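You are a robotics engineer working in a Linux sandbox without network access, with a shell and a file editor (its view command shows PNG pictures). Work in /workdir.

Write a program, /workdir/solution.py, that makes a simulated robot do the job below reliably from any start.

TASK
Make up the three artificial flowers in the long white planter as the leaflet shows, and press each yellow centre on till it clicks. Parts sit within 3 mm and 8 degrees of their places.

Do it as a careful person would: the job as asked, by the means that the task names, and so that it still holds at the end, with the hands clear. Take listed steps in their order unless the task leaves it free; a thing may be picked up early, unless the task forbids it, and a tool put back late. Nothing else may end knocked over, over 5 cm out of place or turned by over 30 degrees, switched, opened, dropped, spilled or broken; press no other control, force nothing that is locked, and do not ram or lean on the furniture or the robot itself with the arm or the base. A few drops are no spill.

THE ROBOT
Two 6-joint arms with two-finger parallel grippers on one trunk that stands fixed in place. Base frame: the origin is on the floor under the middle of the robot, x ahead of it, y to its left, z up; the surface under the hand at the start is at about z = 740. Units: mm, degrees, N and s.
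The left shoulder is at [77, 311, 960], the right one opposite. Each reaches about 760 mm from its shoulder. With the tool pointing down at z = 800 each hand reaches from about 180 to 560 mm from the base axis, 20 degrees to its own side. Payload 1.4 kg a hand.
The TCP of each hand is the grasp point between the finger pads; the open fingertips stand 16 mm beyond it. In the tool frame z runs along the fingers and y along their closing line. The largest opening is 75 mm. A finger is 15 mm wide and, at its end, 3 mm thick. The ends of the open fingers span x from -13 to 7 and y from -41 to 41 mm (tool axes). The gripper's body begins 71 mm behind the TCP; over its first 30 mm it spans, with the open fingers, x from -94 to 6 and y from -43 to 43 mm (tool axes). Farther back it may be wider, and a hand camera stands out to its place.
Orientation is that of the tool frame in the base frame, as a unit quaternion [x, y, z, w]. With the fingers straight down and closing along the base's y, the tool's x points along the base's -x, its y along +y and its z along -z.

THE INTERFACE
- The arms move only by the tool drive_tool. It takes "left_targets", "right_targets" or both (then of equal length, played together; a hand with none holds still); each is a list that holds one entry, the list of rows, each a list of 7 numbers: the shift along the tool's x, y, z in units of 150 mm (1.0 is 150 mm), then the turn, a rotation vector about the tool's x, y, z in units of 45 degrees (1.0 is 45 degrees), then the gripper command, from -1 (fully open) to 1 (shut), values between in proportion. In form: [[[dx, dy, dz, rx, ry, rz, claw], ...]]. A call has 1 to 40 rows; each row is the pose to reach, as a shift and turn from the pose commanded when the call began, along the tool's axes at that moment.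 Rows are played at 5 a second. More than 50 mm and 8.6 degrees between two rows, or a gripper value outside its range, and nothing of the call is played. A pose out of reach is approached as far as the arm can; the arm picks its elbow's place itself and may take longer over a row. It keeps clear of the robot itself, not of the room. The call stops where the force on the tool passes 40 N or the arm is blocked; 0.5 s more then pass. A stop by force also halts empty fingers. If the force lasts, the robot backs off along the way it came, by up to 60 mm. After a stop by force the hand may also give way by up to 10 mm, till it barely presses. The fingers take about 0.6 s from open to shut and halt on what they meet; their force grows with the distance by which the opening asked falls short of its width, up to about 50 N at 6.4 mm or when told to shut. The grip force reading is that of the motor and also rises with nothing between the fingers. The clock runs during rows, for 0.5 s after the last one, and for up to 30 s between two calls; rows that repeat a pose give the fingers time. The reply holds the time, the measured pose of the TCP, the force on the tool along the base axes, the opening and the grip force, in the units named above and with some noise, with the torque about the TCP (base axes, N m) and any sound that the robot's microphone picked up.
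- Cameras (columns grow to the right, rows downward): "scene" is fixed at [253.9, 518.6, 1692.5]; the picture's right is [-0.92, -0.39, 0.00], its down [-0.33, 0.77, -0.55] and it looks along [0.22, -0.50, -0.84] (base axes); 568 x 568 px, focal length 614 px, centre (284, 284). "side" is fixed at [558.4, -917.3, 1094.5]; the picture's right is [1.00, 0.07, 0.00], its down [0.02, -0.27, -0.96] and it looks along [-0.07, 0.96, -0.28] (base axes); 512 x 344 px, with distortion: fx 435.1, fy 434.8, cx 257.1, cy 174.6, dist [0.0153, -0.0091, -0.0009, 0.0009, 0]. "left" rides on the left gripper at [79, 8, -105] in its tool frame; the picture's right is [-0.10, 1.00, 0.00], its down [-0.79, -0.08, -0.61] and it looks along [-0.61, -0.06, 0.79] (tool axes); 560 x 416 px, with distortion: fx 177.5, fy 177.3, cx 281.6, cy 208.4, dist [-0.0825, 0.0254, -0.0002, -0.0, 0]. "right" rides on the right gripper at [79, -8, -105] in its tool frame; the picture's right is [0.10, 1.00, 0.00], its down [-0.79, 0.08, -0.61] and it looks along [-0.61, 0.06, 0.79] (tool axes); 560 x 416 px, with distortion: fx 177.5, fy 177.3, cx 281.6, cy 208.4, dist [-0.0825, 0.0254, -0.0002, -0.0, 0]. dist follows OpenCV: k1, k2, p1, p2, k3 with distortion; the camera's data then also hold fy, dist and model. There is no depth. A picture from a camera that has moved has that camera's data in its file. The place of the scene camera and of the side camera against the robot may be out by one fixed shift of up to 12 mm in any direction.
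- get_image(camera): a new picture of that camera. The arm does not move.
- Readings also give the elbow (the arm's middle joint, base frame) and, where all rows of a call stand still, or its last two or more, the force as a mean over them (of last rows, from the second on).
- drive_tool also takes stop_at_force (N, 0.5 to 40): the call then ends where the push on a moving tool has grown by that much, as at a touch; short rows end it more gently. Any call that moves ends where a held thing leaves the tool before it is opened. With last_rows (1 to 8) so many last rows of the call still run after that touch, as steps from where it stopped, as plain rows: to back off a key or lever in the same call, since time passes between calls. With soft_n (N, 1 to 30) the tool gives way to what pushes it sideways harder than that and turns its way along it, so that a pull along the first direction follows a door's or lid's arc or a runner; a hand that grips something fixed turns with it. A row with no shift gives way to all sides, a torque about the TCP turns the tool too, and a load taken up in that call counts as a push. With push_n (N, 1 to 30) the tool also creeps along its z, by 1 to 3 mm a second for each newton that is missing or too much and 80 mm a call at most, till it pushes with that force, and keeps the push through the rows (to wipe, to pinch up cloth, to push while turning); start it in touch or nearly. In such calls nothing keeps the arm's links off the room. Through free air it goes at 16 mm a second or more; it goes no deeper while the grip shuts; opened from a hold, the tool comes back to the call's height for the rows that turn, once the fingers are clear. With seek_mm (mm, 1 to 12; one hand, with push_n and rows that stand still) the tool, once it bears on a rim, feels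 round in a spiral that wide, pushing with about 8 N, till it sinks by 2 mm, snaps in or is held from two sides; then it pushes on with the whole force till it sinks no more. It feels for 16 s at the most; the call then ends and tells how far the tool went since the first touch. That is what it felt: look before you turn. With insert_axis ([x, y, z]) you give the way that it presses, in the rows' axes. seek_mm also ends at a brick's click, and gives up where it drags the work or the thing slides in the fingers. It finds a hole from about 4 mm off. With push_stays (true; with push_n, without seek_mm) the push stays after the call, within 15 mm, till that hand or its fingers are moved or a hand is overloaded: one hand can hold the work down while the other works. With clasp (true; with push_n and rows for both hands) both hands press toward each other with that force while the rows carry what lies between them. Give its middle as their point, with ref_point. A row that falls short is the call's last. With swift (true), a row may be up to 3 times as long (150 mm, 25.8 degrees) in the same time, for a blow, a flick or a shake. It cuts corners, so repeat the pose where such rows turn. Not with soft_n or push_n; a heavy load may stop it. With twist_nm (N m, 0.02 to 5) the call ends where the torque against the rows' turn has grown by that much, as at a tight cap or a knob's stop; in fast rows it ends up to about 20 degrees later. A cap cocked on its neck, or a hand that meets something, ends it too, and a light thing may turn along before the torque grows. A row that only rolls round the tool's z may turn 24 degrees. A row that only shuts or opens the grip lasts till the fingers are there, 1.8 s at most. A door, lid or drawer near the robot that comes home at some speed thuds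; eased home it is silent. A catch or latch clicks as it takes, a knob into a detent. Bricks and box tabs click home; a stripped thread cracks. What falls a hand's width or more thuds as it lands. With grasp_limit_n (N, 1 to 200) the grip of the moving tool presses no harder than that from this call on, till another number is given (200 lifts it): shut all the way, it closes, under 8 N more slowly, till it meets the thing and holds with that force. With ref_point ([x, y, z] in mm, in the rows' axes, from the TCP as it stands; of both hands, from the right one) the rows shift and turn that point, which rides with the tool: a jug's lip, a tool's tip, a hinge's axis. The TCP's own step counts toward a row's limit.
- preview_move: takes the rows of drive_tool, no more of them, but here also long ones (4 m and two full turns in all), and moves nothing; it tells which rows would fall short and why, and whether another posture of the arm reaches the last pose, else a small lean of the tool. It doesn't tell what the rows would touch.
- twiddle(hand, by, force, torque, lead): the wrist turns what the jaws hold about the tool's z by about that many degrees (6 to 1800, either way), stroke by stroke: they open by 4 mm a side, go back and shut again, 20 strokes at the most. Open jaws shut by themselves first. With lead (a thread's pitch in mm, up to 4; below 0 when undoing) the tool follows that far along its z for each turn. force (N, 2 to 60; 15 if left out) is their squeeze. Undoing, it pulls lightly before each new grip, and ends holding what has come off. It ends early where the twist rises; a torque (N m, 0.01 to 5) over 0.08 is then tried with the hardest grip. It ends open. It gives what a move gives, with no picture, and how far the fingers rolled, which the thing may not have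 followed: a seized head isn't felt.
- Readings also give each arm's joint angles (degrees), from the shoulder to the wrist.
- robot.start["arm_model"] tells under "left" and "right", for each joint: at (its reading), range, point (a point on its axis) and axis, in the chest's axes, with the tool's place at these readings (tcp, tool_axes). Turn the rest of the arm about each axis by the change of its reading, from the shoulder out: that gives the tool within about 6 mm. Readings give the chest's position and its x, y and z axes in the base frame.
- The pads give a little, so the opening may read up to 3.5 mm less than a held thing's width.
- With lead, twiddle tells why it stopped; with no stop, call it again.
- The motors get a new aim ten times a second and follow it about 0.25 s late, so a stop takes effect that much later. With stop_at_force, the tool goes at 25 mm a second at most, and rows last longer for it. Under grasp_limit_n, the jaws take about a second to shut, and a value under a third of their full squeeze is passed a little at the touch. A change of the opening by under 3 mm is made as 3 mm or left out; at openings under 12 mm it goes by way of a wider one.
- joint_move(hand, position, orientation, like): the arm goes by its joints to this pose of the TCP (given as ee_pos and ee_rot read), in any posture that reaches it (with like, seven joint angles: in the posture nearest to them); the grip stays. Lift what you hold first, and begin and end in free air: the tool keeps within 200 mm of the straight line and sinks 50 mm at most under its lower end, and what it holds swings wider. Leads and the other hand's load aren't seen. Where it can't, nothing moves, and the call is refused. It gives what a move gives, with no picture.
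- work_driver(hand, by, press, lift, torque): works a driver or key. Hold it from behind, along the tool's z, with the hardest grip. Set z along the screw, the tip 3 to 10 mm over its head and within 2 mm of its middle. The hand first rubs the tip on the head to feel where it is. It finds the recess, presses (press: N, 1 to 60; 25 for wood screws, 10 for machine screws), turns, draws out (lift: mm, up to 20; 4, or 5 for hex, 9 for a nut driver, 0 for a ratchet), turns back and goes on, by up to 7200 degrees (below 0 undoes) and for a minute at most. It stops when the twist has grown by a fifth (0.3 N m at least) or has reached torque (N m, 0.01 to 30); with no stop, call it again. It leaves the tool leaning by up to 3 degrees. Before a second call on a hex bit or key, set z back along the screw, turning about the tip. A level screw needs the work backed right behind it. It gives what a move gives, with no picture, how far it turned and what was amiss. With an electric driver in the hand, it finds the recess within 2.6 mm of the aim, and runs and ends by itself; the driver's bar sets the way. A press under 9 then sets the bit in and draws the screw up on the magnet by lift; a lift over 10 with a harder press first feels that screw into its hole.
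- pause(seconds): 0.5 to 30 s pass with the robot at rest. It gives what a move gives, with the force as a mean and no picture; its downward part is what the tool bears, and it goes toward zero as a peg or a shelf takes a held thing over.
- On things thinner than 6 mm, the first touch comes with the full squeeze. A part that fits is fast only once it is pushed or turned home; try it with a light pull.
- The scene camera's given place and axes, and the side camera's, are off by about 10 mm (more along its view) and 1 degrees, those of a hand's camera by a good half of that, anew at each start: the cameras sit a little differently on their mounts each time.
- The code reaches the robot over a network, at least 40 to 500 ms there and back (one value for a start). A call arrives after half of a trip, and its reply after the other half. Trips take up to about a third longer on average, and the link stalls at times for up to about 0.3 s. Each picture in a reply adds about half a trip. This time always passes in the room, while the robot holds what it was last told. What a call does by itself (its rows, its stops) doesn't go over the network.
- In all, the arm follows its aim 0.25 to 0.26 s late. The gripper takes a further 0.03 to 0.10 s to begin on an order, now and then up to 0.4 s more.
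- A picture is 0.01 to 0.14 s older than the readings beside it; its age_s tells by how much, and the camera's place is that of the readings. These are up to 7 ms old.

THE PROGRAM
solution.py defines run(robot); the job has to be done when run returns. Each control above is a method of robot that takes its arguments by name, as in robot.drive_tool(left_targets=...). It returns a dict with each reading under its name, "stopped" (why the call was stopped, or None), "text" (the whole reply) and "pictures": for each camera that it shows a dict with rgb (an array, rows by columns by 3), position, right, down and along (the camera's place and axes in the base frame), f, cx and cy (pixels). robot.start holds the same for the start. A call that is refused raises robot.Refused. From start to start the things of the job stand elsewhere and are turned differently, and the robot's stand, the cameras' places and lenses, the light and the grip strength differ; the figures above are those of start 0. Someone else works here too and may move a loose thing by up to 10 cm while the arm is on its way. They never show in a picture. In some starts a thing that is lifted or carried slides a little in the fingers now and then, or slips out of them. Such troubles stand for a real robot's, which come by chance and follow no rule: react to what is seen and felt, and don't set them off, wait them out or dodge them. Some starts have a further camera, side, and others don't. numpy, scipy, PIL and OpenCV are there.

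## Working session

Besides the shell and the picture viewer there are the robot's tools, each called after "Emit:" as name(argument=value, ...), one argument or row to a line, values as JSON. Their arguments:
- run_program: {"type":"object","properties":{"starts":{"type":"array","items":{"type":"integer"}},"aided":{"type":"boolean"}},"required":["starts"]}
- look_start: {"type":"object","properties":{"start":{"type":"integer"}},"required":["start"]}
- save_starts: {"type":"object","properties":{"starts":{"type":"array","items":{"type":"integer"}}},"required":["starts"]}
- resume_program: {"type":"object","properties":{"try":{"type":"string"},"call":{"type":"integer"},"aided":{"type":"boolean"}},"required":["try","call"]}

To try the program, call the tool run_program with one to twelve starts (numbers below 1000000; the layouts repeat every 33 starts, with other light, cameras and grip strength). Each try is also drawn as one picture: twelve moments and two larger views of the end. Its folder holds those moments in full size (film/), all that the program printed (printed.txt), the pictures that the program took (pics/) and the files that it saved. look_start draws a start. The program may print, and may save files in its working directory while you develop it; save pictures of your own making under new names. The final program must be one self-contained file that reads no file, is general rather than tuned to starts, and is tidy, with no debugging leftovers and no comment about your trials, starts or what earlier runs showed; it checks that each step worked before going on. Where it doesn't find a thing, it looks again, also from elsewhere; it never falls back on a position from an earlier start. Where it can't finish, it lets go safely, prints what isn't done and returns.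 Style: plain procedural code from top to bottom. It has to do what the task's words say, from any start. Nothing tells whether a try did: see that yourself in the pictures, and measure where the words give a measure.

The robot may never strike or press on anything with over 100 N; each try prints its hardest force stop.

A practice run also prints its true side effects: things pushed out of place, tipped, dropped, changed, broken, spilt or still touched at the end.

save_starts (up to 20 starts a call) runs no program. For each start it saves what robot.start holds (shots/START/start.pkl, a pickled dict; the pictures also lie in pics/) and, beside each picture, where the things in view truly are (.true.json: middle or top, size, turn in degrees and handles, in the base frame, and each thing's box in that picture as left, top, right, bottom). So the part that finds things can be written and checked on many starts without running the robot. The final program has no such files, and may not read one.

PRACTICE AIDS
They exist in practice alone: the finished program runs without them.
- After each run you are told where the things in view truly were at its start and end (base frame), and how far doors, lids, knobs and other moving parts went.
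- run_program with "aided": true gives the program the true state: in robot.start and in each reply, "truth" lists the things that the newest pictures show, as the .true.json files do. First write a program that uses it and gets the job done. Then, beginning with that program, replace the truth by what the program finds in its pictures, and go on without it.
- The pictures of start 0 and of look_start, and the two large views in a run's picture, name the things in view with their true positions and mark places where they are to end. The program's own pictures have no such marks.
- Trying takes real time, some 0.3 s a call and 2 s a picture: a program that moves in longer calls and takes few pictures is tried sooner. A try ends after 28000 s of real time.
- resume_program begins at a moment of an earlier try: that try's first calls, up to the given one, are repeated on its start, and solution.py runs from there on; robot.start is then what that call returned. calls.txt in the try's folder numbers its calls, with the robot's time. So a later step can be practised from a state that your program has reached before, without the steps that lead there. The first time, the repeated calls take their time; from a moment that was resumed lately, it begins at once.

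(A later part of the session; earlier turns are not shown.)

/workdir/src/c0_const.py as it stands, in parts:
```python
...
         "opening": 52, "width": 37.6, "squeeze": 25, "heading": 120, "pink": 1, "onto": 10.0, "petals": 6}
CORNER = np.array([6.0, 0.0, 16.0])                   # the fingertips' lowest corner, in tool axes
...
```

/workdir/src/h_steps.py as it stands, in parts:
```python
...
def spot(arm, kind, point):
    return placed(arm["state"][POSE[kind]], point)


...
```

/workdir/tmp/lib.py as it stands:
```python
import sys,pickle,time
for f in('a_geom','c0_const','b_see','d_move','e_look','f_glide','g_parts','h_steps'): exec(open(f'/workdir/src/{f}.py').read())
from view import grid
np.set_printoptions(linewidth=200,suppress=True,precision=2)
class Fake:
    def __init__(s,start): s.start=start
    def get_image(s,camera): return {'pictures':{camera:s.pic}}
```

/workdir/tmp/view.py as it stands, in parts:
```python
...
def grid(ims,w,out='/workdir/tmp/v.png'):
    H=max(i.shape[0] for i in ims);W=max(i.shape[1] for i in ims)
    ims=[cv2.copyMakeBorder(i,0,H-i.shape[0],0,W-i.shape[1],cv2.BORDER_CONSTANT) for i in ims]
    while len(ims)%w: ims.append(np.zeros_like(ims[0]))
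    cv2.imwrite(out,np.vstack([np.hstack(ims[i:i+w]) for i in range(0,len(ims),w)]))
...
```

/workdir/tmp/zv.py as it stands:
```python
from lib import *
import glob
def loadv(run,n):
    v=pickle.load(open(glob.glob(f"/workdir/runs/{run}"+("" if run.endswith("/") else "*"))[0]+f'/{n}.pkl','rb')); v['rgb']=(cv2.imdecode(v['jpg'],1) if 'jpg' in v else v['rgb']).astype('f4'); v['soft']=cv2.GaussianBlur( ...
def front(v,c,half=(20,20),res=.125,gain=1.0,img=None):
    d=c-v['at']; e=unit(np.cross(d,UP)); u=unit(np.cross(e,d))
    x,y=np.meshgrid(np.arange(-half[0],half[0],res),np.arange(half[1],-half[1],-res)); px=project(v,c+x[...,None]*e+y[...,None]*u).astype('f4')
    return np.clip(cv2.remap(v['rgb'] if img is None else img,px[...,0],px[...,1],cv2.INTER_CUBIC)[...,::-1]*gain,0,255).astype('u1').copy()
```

Emit:
run_program(
  starts=[109,2,31,124,14,9],
  aided=true,
)

```text
start 109: the program ran to its end; ended at 147 s after 101 calls; force stops 0; side effects: none; picture: runs/033_start109/film.png
truly, at the start (base frame, mm): flower planter middle [531.0, -56.0, 770.0], turned -97.0 degrees; flower stem middle [619.0, 396.0, 819.0], turned 91.0 degrees; leaf collar middle [549.0, 394.0, 772.0], turned 1.0 degrees; large petal ring middle [572.0, -322.0, 756.0], turned 93.0 degrees; small petal ring middle [491.0, -397.0, 757.0], turned 93.0 degrees; flower stem middle [621.0, 326.0, 819.0], turned 91.0 degrees; leaf collar middle [551.0, 324.0, 772.0], turned 1.0 degrees; large petal ring middle [576.0, -392.0, 756.0], turned 93.0 degrees; small petal ring middle [483.0, -258.0, 757.0], turned 93.0 degrees; flower stem middle [623.0, 256.0, 819.0], turned 91.0 degrees; leaf collar middle [553.0, 254.0, 772.0], turned 1.0 degrees; large petal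 ring middle [568.0, -252.0, 756.0], turned 93.0 degrees; small petal ring middle [487.0, -327.0, 757.0], turned 93.0 degrees; flower centre middle [481.0, 393.0, 770.0], turned 91.0 degrees; flower centre middle [483.0, 323.0, 770.0], turned 91.0 degrees; flower centre middle [485.0, 253.0, 770.0], turned 91.0 degrees
truly, at the end (base frame, mm): flower planter middle [531.0, -56.0, 770.0], turned -97.0 degrees; flower stem middle [619.0, 396.0, 819.0], turned 91.0 degrees; leaf collar middle [549.0, 394.0, 772.0], turned 1.0 degrees; large petal ring middle [573.0, -325.0, 756.0], turned 92.0 degrees; small petal ring middle [491.0, -400.0, 757.0], turned 89.0 degrees; flower stem middle [621.0, 326.0, 819.0], turned 91.0 degrees; leaf collar middle [551.0, 324.0, 772.0], turned 1.0 degrees; large petal ring middle [576.0, -396.0, 756.0], turned 92.0 degrees; small petal ring middle [486.0, -259.0, 757.0], turned 92.0 degrees; flower stem middle [623.0, 256.0, 819.0], turned 91.0 degrees; leaf collar middle [553.0, 254.0, 772.0], turned 1.0 degrees; large petal ring middle [570.0, -255.0, 756.0], turned 92.0 degrees; small petal ring middle [489.0, -329.0, 757.0], turned 91.0 degrees; flower centre middle [481.0, 393.0, 770.0], turned 91.0 degrees; flower centre middle [483.0, 323.0, 770.0], turned 91.0 degrees; flower centre middle [485.0, 253.0, 770.0], turned 91.0 degrees

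start 2: the program ran to its end; ended at 156 s after 101 calls; force stops 0; side effects: none; picture: runs/033_start2/film.png
truly, at the start (base frame, mm): flower planter middle [533.0, -47.0, 770.0], turned -100.0 degrees; flower stem middle [608.0, 382.0, 819.0], turned 113.0 degrees; leaf collar middle [543.0, 354.0, 772.0], turned 23.0 degrees; large petal ring middle [549.0, -321.0, 756.0], turned 96.0 degrees; small petal ring middle [472.0, -400.0, 757.0], turned 96.0 degrees; flower stem middle [635.0, 317.0, 819.0], turned 113.0 degrees; leaf collar middle [570.0, 290.0, 772.0], turned 23.0 degrees; large petal ring middle [556.0, -391.0, 756.0], turned 96.0 degrees; small petal ring middle [458.0, -261.0, 757.0], turned 96.0 degrees; flower stem middle [662.0, 252.0, 819.0], turned 113.0 degrees; leaf collar middle [597.0, 225.0, 772.0], turned 23.0 degrees; large petal ring middle [542.0, -251.0, 756.0], turned 96.0 degrees; small petal ring middle [465.0, -330.0, 757.0], turned 96.0 degrees; flower centre middle [480.0, 328.0, 770.0], turned 113.0 degrees; flower centre middle [508.0, 263.0, 770.0], turned 113.0 degrees; flower centre middle [535.0, 199.0, 770.0], turned 113.0 degrees
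truly, at the end (base frame, mm): flower planter middle [533.0, -47.0, 770.0], turned -100.0 degrees; flower stem middle [608.0, 382.0, 819.0], turned 113.0 degrees; leaf collar middle [543.0, 354.0, 772.0], turned 23.0 degrees; large petal ring middle [549.0, -319.0, 756.0], turned 96.0 degrees; small petal ring middle [472.0, -398.0, 757.0], turned 96.0 degrees; flower stem middle [635.0, 317.0, 819.0], turned 113.0 degrees; leaf collar middle [570.0, 290.0, 772.0], turned 23.0 degrees; large petal ring middle [557.0, -389.0, 756.0], turned 96.0 degrees; small petal ring middle [458.0, -260.0, 757.0], turned 95.0 degrees; flower stem middle [662.0, 252.0, 819.0], turned 113.0 degrees; leaf collar middle [597.0, 225.0, 772.0], turned 23.0 degrees; large petal ring middle [541.0, -249.0, 756.0], turned 96.0 degrees; small petal ring middle [465.0, -329.0, 757.0], turned 96.0 degrees; flower centre middle [480.0, 328.0, 770.0], turned 113.0 degrees; flower centre middle [508.0, 263.0, 770.0], turned 113.0 degrees; flower centre middle [535.0, 199.0, 770.0], turned 113.0 degrees

start 31: the program ran to its end; ended at 145 s after 101 calls; force stops 0; side effects: none; picture: runs/033_start31/film.png
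truly, at the start (base frame, mm): flower planter middle [555.0, -40.0, 770.0], turned -110.0 degrees; flower stem middle [620.0, 396.0, 819.0], turned 97.0 degrees; leaf collar middle [551.0, 387.0, 772.0], turned 7.0 degrees; large petal ring middle [562.0, -325.0, 756.0], turned 96.0 degrees; small petal ring middle [485.0, -404.0, 757.0], turned 96.0 degrees; flower stem middle [629.0, 326.0, 819.0], turned 97.0 degrees; leaf collar middle [559.0, 318.0, 772.0], turned 7.0 degrees; large petal ring middle [569.0, -394.0, 756.0], turned 96.0 degrees; small petal ring middle [470.0, -265.0, 757.0], turned 96.0 degrees; flower stem middle [637.0, 257.0, 819.0], turned 97.0 degrees; leaf collar middle [568.0, 248.0, 772.0], turned 7.0 degrees; large petal ring middle [554.0, -255.0, 756.0], turned 96.0 degrees; small petal ring middle [477.0, -335.0, 757.0], turned 96.0 degrees; flower centre middle [483.0, 379.0, 770.0], turned 97.0 degrees; flower centre middle [492.0, 310.0, 770.0], turned 97.0 degrees; flower centre middle [500.0, 240.0, 770.0], turned 97.0 degrees
truly, at the end (base frame, mm): flower planter middle [555.0, -40.0, 770.0], turned -110.0 degrees; flower stem middle [620.0, 396.0, 819.0], turned 97.0 degrees; leaf collar middle [551.0, 387.0, 772.0], turned 7.0 degrees; large petal ring middle [563.0, -325.0, 756.0], turned 96.0 degrees; small petal ring middle [486.0, -404.0, 757.0], turned 94.0 degrees; flower stem middle [629.0, 326.0, 819.0], turned 97.0 degrees; leaf collar middle [559.0, 318.0, 772.0], turned 7.0 degrees; large petal ring middle [570.0, -394.0, 756.0], turned 96.0 degrees; small petal ring middle [471.0, -264.0, 757.0], turned 96.0 degrees; flower stem middle [637.0, 257.0, 819.0], turned 97.0 degrees; leaf collar middle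 [568.0, 248.0, 772.0], turned 7.0 degrees; large petal ring middle [557.0, -255.0, 756.0], turned 96.0 degrees; small petal ring middle [479.0, -334.0, 757.0], turned 93.0 degrees; flower centre middle [483.0, 379.0, 770.0], turned 97.0 degrees; flower centre middle [492.0, 310.0, 770.0], turned 97.0 degrees; flower centre middle [500.0, 240.0, 770.0], turned 97.0 degrees

start 124: the program ran to its end; ended at 162 s after 101 calls; force stops 0; side effects: none; picture: runs/033_start124/film.png
truly, at the start (base frame, mm): flower planter middle [545.0, -41.0, 770.0], turned -91.0 degrees; flower stem middle [634.0, 330.0, 819.0], turned 69.0 degrees; leaf collar middle [568.0, 356.0, 772.0], turned -21.0 degrees; large petal ring middle [585.0, -309.0, 756.0], turned 90.0 degrees; small petal ring middle [500.0, -380.0, 757.0], turned 90.0 degrees; flower stem middle [608.0, 265.0, 819.0], turned 69.0 degrees; leaf collar middle [543.0, 290.0, 772.0], turned -21.0 degrees; large petal ring middle [585.0, -379.0, 756.0], turned 90.0 degrees; small petal ring middle [500.0, -240.0, 757.0], turned 90.0 degrees; flower stem middle [583.0, 200.0, 819.0], turned 69.0 degrees; leaf collar middle [518.0, 225.0, 772.0], turned -21.0 degrees; large petal ring middle [585.0, -239.0, 756.0], turned 90.0 degrees; small petal ring middle [500.0, -310.0, 757.0], turned 90.0 degrees; flower centre middle [505.0, 380.0, 770.0], turned 69.0 degrees; flower centre middle [480.0, 315.0, 770.0], turned 69.0 degrees; flower centre middle [454.0, 250.0, 770.0], turned 69.0 degrees
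truly, at the end (base frame, mm): flower planter middle [545.0, -41.0, 770.0], turned -91.0 degrees; flower stem middle [634.0, 330.0, 819.0], turned 69.0 degrees; leaf collar middle [568.0, 356.0, 772.0], turned -21.0 degrees; large petal ring middle [586.0, -310.0, 756.0], turned 90.0 degrees; small petal ring middle [501.0, -380.0, 757.0], turned 87.0 degrees; flower stem middle [608.0, 265.0, 819.0], turned 69.0 degrees; leaf collar middle [543.0, 290.0, 772.0], turned -21.0 degrees; large petal ring middle [585.0, -380.0, 756.0], turned 94.0 degrees; small petal ring middle [501.0, -240.0, 757.0], turned 90.0 degrees; flower stem middle [583.0, 200.0, 819.0], turned 69.0 degrees; leaf collar middle [518.0, 225.0, 772.0], turned -21.0 degrees; large petal ring middle [586.0, -240.0, 756.0], turned 90.0 degrees; small petal ring middle [501.0, -310.0, 757.0], turned 90.0 degrees; flower centre middle [505.0, 380.0, 770.0], turned 69.0 degrees; flower centre middle [480.0, 315.0, 770.0], turned 69.0 degrees; flower centre middle [454.0, 250.0, 770.0], turned 69.0 degrees

start 14: the program ran to its end; ended at 146 s after 101 calls; force stops 0; side effects: none; picture: runs/033_start14/film.png
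truly, at the start (base frame, mm): flower planter middle [544.0, -54.0, 770.0], turned -91.0 degrees; flower stem middle [661.0, 371.0, 819.0], turned 80.0 degrees; leaf collar middle [592.0, 383.0, 772.0], turned -10.0 degrees; large petal ring middle [557.0, -324.0, 756.0], turned 111.0 degrees; small petal ring middle [503.0, -421.0, 757.0], turned 111.0 degrees; flower stem middle [649.0, 302.0, 819.0], turned 80.0 degrees; leaf collar middle [580.0, 314.0, 772.0], turned -10.0 degrees; large petal ring middle [582.0, -389.0, 756.0], turned 111.0 degrees; small petal ring middle [453.0, -290.0, 757.0], turned 111.0 degrees; flower stem middle [636.0, 233.0, 819.0], turned 80.0 degrees; leaf collar middle [567.0, 245.0, 772.0], turned -10.0 degrees; large petal ring middle [532.0, -259.0, 756.0], turned 111.0 degrees; small petal ring middle [478.0, -355.0, 757.0], turned 111.0 degrees; flower centre middle [525.0, 395.0, 770.0], turned 80.0 degrees; flower centre middle [513.0, 326.0, 770.0], turned 80.0 degrees; flower centre middle [501.0, 258.0, 770.0], turned 80.0 degrees
truly, at the end (base frame, mm): flower planter middle [544.0, -54.0, 770.0], turned -91.0 degrees; flower stem middle [661.0, 371.0, 819.0], turned 80.0 degrees; leaf collar middle [592.0, 383.0, 772.0], turned -10.0 degrees; large petal ring middle [559.0, -326.0, 756.0], turned 112.0 degrees; small petal ring middle [506.0, -422.0, 757.0], turned 110.0 degrees; flower stem middle [649.0, 302.0, 819.0], turned 80.0 degrees; leaf collar middle [580.0, 314.0, 772.0], turned -10.0 degrees; large petal ring middle [585.0, -391.0, 756.0], turned 118.0 degrees; small petal ring middle [455.0, -292.0, 757.0], turned 111.0 degrees; flower stem middle [636.0, 233.0, 819.0], turned 80.0 degrees; leaf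 collar middle [567.0, 245.0, 772.0], turned -10.0 degrees; large petal ring middle [533.0, -261.0, 756.0], turned 110.0 degrees; small petal ring middle [480.0, -358.0, 757.0], turned 110.0 degrees; flower centre middle [525.0, 395.0, 770.0], turned 80.0 degrees; flower centre middle [513.0, 326.0, 770.0], turned 80.0 degrees; flower centre middle [501.0, 258.0, 770.0], turned 80.0 degrees

start 9: the program ran to its end; ended at 160 s after 101 calls; force stops 0; side effects: none; picture: runs/033_start9/film.png
truly, at the start (base frame, mm): flower planter middle [520.0, -57.0, 770.0], turned -92.0 degrees; flower stem middle [623.0, 348.0, 819.0], turned 79.0 degrees; leaf collar middle [554.0, 361.0, 772.0], turned -11.0 degrees; large petal ring middle [576.0, -317.0, 756.0], turned 93.0 degrees; small petal ring middle [494.0, -391.0, 757.0], turned 93.0 degrees; flower stem middle [610.0, 279.0, 819.0], turned 79.0 degrees; leaf collar middle [541.0, 292.0, 772.0], turned -11.0 degrees; large petal ring middle [579.0, -387.0, 756.0], turned 93.0 degrees; small petal ring middle [488.0, -251.0, 757.0], turned 93.0 degrees; flower stem middle [597.0, 211.0, 819.0], turned 79.0 degrees; leaf collar middle [528.0, 223.0, 772.0], turned -11.0 degrees; large petal ring middle [573.0, -247.0, 756.0], turned 93.0 degrees; small petal ring middle [491.0, -321.0, 757.0], turned 93.0 degrees; flower centre middle [488.0, 374.0, 770.0], turned 79.0 degrees; flower centre middle [475.0, 305.0, 770.0], turned 79.0 degrees; flower centre middle [461.0, 236.0, 770.0], turned 79.0 degrees
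truly, at the end (base frame, mm): flower planter middle [520.0, -57.0, 770.0], turned -92.0 degrees; flower stem middle [623.0, 348.0, 819.0], turned 79.0 degrees; leaf collar middle [554.0, 361.0, 772.0], turned -11.0 degrees; large petal ring middle [577.0, -321.0, 756.0], turned 92.0 degrees; small petal ring middle [493.0, -395.0, 757.0], turned 91.0 degrees; flower stem middle [610.0, 279.0, 819.0], turned 79.0 degrees; leaf collar middle [541.0, 292.0, 772.0], turned -11.0 degrees; large petal ring middle [579.0, -391.0, 756.0], turned 91.0 degrees; small petal ring middle [490.0, -255.0, 757.0], turned 91.0 degrees; flower stem middle [597.0, 211.0, 819.0], turned 79.0 degrees; leaf collar middle [528.0, 223.0, 772.0], turned -11.0 degrees; large petal ring middle [575.0, -252.0, 756.0], turned 92.0 degrees; small petal ring middle [492.0, -324.0, 757.0], turned 91.0 degrees; flower centre middle [488.0, 374.0, 770.0], turned 79.0 degrees; flower centre middle [475.0, 305.0, 770.0], turned 79.0 degrees; flower centre middle [461.0, 236.0, 770.0], turned 79.0 degrees
```

```bash
cd /workdir/tmp && for d in ../runs/033_start*; do echo ${d##*/}; awk '/^=====/{printf "%s ",$2;n=0} /err/{n++; if(n==3){sub(/ *err/,"");printf "%s ",$0}} /width/{print $2,$6,$7}' $d/out.txt | sed 's/  */ /g; s/\[ /[/g'; done; cat > t44.py <<'E'
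from zv import *
ims=[]
for d in sorted(glob.glob('/workdir/runs/033*')):
  for t in ('L0','L2','L1','S0','S2','S1'):
    for n in ('v1','v3'):
        v=loadv(d[14:]+'/',t+'_'+n); part=LARGE if t[0]=='L' else SMALL; peg=part['pink']*(-1,1,0)[int(t[1])]
        p=spot({'state':v['state']},'ring board',[part['x'],70*peg,756.])
        if n=='v3': p=v['tcp']+v['tool']@CORNER
        im=front(v,p,(10,8),.2) if n=='v1' else front(v,p,(40,32),.8); im=(255*(im/255.)**.7).astype('u1'); cv2.circle(im,(50,40),1,(0,255,255),-1); ims.append(im)
grid(ims,12)
E
python t44.py
```

```text
033_start109
L0 [-0.4 -0.3 0.4] [-0.2 0.1 0. ] turned 11 56.3 y93 t0)
L2 [0.2 0.1 0.9] [-0.2 -0. 0.1] turned 11 56.3 y92 t0)
L1 [0.9 -1.7 0. ] [-0.2 -0.1 0. ] turned 11 56.3 y92 t0)
S0 [-1.2 0.9 -0.7] [0.1 0.1 0.2] turned -30 37.4 y89 t1)
S2 [-0.3 1.1 -0.2] [0.2 -0.1 -0. ] turned -30 37.4 y91 t1)
S1 [-0.8 -1. 0.3] [0.1 0.2 0.1] turned 30 37.0 y92 t6)
033_start124
L0 [-0.6 -0.3 0.1] [0.1 -0. -0. ] turned 11 56.2 y90 t0)
L2 [-1.4 -1.2 -1.3] [-0.2 0.2 -0. ] turned 11 56.2 y90 t0)
L1 [-0.6 -0.6 1. ] [-0.2 -0. -0. ] turned 11 54.3 y94 t5)
S0 [-0.7 0.7 -0.3] [0. 0.2 -0.1] turned -30 37.6 y87 t2)
S2 [-2. -0.1 -1.4] [-0.1 0.1 0.1] turned -30 37.2 y90 t0)
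S1 [-1.3 0.2 -0.3] [-0.1 0.2 -0.1] turned 30 37.2 y90 t0)
033_start14
L0 [-0.8 -0.5 0.1] [-0. 0.3 -0.2] turned -40 56.3 y110 t0)
L2 [-0.1 1. 1.5] [0.1 -0.2 0.3] turned -40 56.3 y112 t0)
L1 [-0.8 -0.1 0.4] [0.1 0.2 -0.1] turned -40 53.7 y118 t3)
S0 [0. -0.9 -0.4] [0.1 -0.1 0. ] turned -30 37.2 y110 t0)
S2 [0.6 -0.3 0.2] [0.1 -0.1 -0.1] turned -30 37.1 y110 t0)
S1 [-1.6 -0.5 1.2] [-0. 0. 0.] turned -30 37.4 y111 t0)
033_start2
L0 [1.1 -1. 1.9] [0.1 -0.2 -0.1] turned 11 56.1 y96 t0)
L2 [-1.1 1.7 -1. ] [-0. 0.5 0.3] turned 11 56.1 y96 t0)
L1 [-2.4 -0.6 -2.6] [0. 0.2 -0. ] turned -40 56.4 y96 t0)
S0 [0.4 0.6 0.5] [-0. 0.1 0.1] turned -30 37.2 y96 t0)
S2 [-2.1 -1.3 -0.9] [-0. -0. -0.2] turned -30 37.5 y96 t0)
S1 [-0.1 -2. 1.8] [0. -0.2 -0.1] turned 30 36.9 y95 t3)
033_start31
L0 [-0.5 -0.3 0.3] [0. 0. -0.1] turned 11 56.2 y96 t0)
L2 [0.5 -0.8 0.6] [0. -0.1 0.1] turned 11 56.2 y96 t0)
L1 [-0.9 1.1 0. ] [0.1 -0.2 0.3] turned -40 56.2 y96 t0)
S0 [-0.6 0.5 0.3] [-0.1 0.1 0.1] turned -30 37.4 y94 t0)
S2 [-1.2 0.4 0.4] [0.1 0.1 0.1] turned -30 37.4 y93 t1)
S1 [-0.6 0.5 0.2] [-0.1 0.1 0.2] turned -30 37.1 y96 t0)
033_start9
L0 [-1.5 -0.6 -0. ] [-0.1 0.3 -0.1] turned 11 56.0 y93 t0)
L2 [-0.4 -1.5 0.1] [-0.1 -0. -0.4] turned 11 56.0 y92 t0)
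L1 [-0.4 -1.3 0.7] [-0.1 -0. 0.1] turned 11 56.0 y91 t0)
S0 [-1.1 -0.2 -0.6] [0.3 0. 0. ] turned -30 37.2 y91 t0)
S2 [-0.9 0.5 0.8] [0.2 -0.1 -0. ] turned -30 37.2 y91 t0)
S1 [-1.1 0.1 -0.6] [-0.1 0.2 0.1] turned 30 37.2 y91 t0)
```

View /workdir/tmp/v.png

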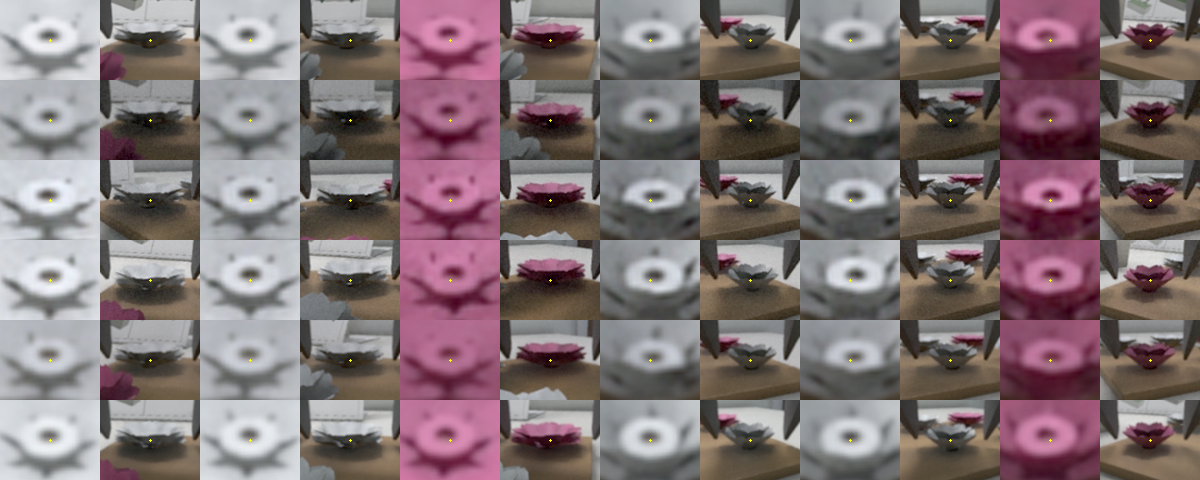

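```bash
cd /workdir && ls && wc -l src/* && cat mk.sh && cat src/a_geom.py src/c0_const.py
```

```text
ck.sh
lib0.py
mk.sh
pics
runs
shots
solution.py
src
src_025
src_030
src_old
start0
tmp
  132 src/a_geom.py
   96 src/b_see.py
   44 src/c0_const.py
   63 src/d_move.py
  132 src/e_look.py
  121 src/f_glide.py
  188 src/g_parts.py
  336 src/h_steps.py
  110 src/x_dev.py
 1222 total
#!/bin/bash
cd /workdir; cat src/a_geom.py src/c0_const.py src/b_see.py src/d_move.py src/e_look.py src/f_glide.py src/g_parts.py src/h_steps.py src/x_dev.py > solution.py; cat >> solution.py
import cv2
import numpy as np
from scipy.ndimage import gaussian_filter1d, map_coordinates
from scipy.spatial.transform import Rotation

UP = np.array([0.0, 0.0, 1.0])
DRIVEN = [0, 1, 3, 4, 5, 6]          # the six real joints among the seven readings


# ---------------------------------------------------------------- geometry

def unit(v):
    return v / np.linalg.norm(v, axis=-1, keepdims=True)


def turn(vector):
    """Rotation matrix of a rotation vector in degrees."""
    return cv2.Rodrigues(np.radians(np.asarray(vector, float)))[0]


def turn_of(matrix):
    return np.degrees(Rotation.from_matrix(matrix).as_rotvec())


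def along(yaw):
    return np.array([np.cos(np.radians(yaw)), np.sin(np.radians(yaw)), 0.0])


def bearing(v):
    return np.degrees(np.arctan2(v[1], v[0]))


def wrap(angle, period=360.0):
    return (angle + period / 2) % period - period / 2


def attitude(heading, pitch):
    """Tool axes with level jaws, the fingers raised by pitch from straight down."""
    return turn([0, 0, heading]) @ turn([0, -pitch, 0]) @ np.diag([-1.0, 1.0, -1.0])


def placed(pose, points):
    """Points of a thing that stands at pose (x, y, yaw), in the base frame."""
    return np.asarray(points, float) @ turn([0, 0, pose[2]]).T + [pose[0], pose[1], 0.0]


def forward(arm, q):
    """Tool position, tool axes, and the Jacobians (per degree) of position and turn."""
    model = arm["model"]
    rot, shift, points, axes = np.eye(3), arm["chest"].copy(), [], []
    for angle, i in zip(q, DRIVEN):
        axis, point = unit(np.array(model["axis"][i])), np.array(model["point"][i])
        points.append(rot @ point + shift)
        axes.append(rot @ axis)
        step = turn(axis * (angle - model["at"][i]))
        shift = shift + rot @ (point - step @ point)
        rot = rot @ step
    tcp = rot @ model["tcp"] + shift
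    axes = np.array(axes)
    return tcp, rot @ arm["tool_axes"], np.radians(np.cross(axes, tcp - np.array(points))).T, axes.T


def inverse(arm, tcp, axes, q):
    """Joint angles near q for a tool pose, and by how much they miss it."""
    q = np.array(q, float)
    for _ in range(60):
        at, rot, jp, jr = forward(arm, q)
        miss = np.r_[tcp - at, 3.0 * turn_of(axes @ rot.T)]
        if np.linalg.norm(miss) < 0.003:
            break
        jac = np.vstack([jp, 3.0 * jr])
        step = np.linalg.solve(jac.T @ jac + 0.005 * np.eye(6), jac.T @ miss)
        q = np.clip(q + step * min(1.0, 12.0 / np.abs(step).max()), *arm["limits"].T)
    return q, np.linalg.norm(miss)


# ---------------------------------------------------------------- pictures

def make_view(picture):
    rgb = picture["rgb"].astype(np.float32)
    fy = picture.get("fy", picture["f"])
    return {"rgb": rgb, "soft": cv2.GaussianBlur(rgb, (0, 0), 0.8),
            "f": np.array([picture["f"], fy]), "c": np.array([picture["cx"], picture["cy"]]),
            "dist": np.array(picture.get("dist", np.zeros(5)), float),
            "at": np.array(picture["position"], float),
            "axes": np.array([picture["right"], picture["down"], picture["along"]], float).T}


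def project(view, points):
    """Pixels of base-frame points; points behind or far beside the camera land outside."""
    local = (np.asarray(points, float) - view["at"]) @ view["axes"]
    depth = np.maximum(local[..., 2], 1.0)
    x, y = local[..., 0] / depth, local[..., 1] / depth
    k1, k2, p1, p2, k3 = view["dist"]
    r2 = np.minimum(x * x + y * y, 9.0)
    gain = 1 + r2 * (k1 + r2 * (k2 + r2 * k3))
    u = x * gain + 2 * p1 * x * y + p2 * (r2 + 2 * x * x)
    v = y * gain + 2 * p2 * x * y + p1 * (r2 + 2 * y * y)
    pixels = np.stack([u, v], -1) * view["f"] + view["c"]
    return np.where(local[..., 2:] > 1.0, pixels, -1e4)


def rays(view, pixels):
    """Unit directions, in the base frame, through pixels."""
    (fx, fy), (cx, cy) = view["f"], view["c"]
    matrix = np.array([[fx, 0, cx], [0, fy, cy], [0, 0, 1.0]])
    flat = cv2.undistortPointsIter(np.asarray(pixels, float).reshape(-1, 1, 2), matrix, view["dist"],
                                   None, None, (cv2.TERM_CRITERIA_COUNT, 25, 0))[:, 0]
    out = unit(np.c_[flat, np.ones(len(flat))] @ view["axes"].T)
    return out.reshape(np.shape(pixels)[:-1] + (3,))


def on_level(view, pixels, z):
    way = rays(view, pixels)
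    return view["at"] + way * ((z - view["at"][2]) / way[..., 2:])


def in_picture(view, pixels, margin=3):
    height, width = view["rgb"].shape[:2]
    return ((pixels >= margin) & (pixels <= [width - 1 - margin, height - 1 - margin])).all(-1)


def sample(image, pixels):
    where = [pixels[..., 1], pixels[..., 0]]
    if image.ndim == 2:
        return map_coordinates(image, where, order=1, mode="nearest")
    return np.stack([map_coordinates(image[..., k], where, order=1, mode="nearest")
                     for k in range(image.shape[2])], -1)


def ramp(x, low, high):
    return np.clip((x - low) / (high - low), 0.0, 1.0)


# ---------------------------------------------------------------- the things and the robot

TABLE_Z, RIM_Z, FOAM_Z, CRUISE_Z = 740.0, 801.0, 797.0, 975.0
THINGS = {
    "planter": {"half": [98.0, 28.6], "rim": [102.2, 32.15], "top": FOAM_Z, "colour": "green",
                "yaw": -90, "side": (-350, 300), "shows": 0.42},
    "stem board": {"half": [100.0, 105.0], "top": 762.0, "colour": "wood", "yaw": 0, "side": (0, 650), "shows": 0.42},
    "ring board": {"half": [85.0, 105.0], "top": 748.0, "colour": "wood", "yaw": 0, "side": (-650, -30), "shows": 0.3},
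}
SPACING = 70.0                                        # between the holes of the planter and the pegs of a board
SUNK = [43.5, 23.5, 43.5]                             # depths of the planter's holes, from right to left
LEAVES = [90.0, 35.0, 90.0]                           # the leaflet's angles between leaves and planter
BEAD, NECK, STEM = 78.0, 125.0, 151.0                 # heights on a stem: its bead, the start of its pin, its tip
BAR, PIN = 7.0, 3.0                                   # thickness of a stem and of its pin
HUB, LIP = 5.7, 1.5                                   # radius of a ring's hub, and how far it stands out below
WIDEST = 56.0                                         # a large ring that is held narrower has rolled in the fingers

# x: the row on the board; grip: the fingertips' height on the board; stub: how far the part hangs below them
COLLAR = {"name": "leaf collar", "board": "stem board", "x": -10.0, "grip": 771.0, "stub": 9.0, "pitch": 55,
          "opening": 30, "width": 12.5, "squeeze": 25}
CENTRE = {"name": "centre", "board": "stem board", "x": -78.0, "grip": 771.0, "stub": 9.0, "pitch": 55,
          "opening": 30, "width": 10.9, "squeeze": 200}
LARGE = {"name": "large ring", "board": "ring board", "x": 40.0, "grip": 753.0, "stub": 5.0, "pitch": 45,
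         "opening": 66, "width": 55.4, "squeeze": 25, "heading": 127, "pink": -1, "onto": 23.0, "petals": 7}
SMALL = {"name": "small ring", "board": "ring board", "x": -45.0, "grip": 754.0, "stub": 6.0, "pitch": 45,
         "opening": 52, "width": 37.6, "squeeze": 25, "heading": 120, "pink": 1, "onto": 10.0, "petals": 6}

CORNER = np.array([6.0, 0.0, 16.0])                   # the fingertips' lowest corner, in tool axes
BAND = np.array([0.45, 1.7, 1.1, 1.2, 0.9, 0.8])      # degrees by which friction lets a joint trail
SAG = np.array([0.0, 0.3, 0.15, 0.1, 0.0, 0.0])       # degrees by which a joint rests past its command
LEAD = np.array([BAND - SAG, -BAND - SAG])            # degrees by which a command has to lead, up and down
STIFFNESS = np.array([80.0, 80, 80, 10, 10, 10])      # N m a radian
SHOULDER = np.eye(6)[1]

# An arm's state: what its readings miss, where its camera sits and where the things stand.
OFFSET, DRIFT, MOUNT, LEAN = slice(0, 6), slice(6, 12), slice(12, 15), slice(15, 18)
POSE = {"planter": slice(18, 21), "stem board": slice(21, 24), "ring board": slice(24, 27)}
SPREAD = np.r_[0.1, 1.5, 1.5, 3, 2, 3, [0.35] * 6, 7, 5, 8, 0.5, 0.5, 0.5, [25, 25, 8] * 3]


class Unfinished(Exception):
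    """The job can't go on."""
```

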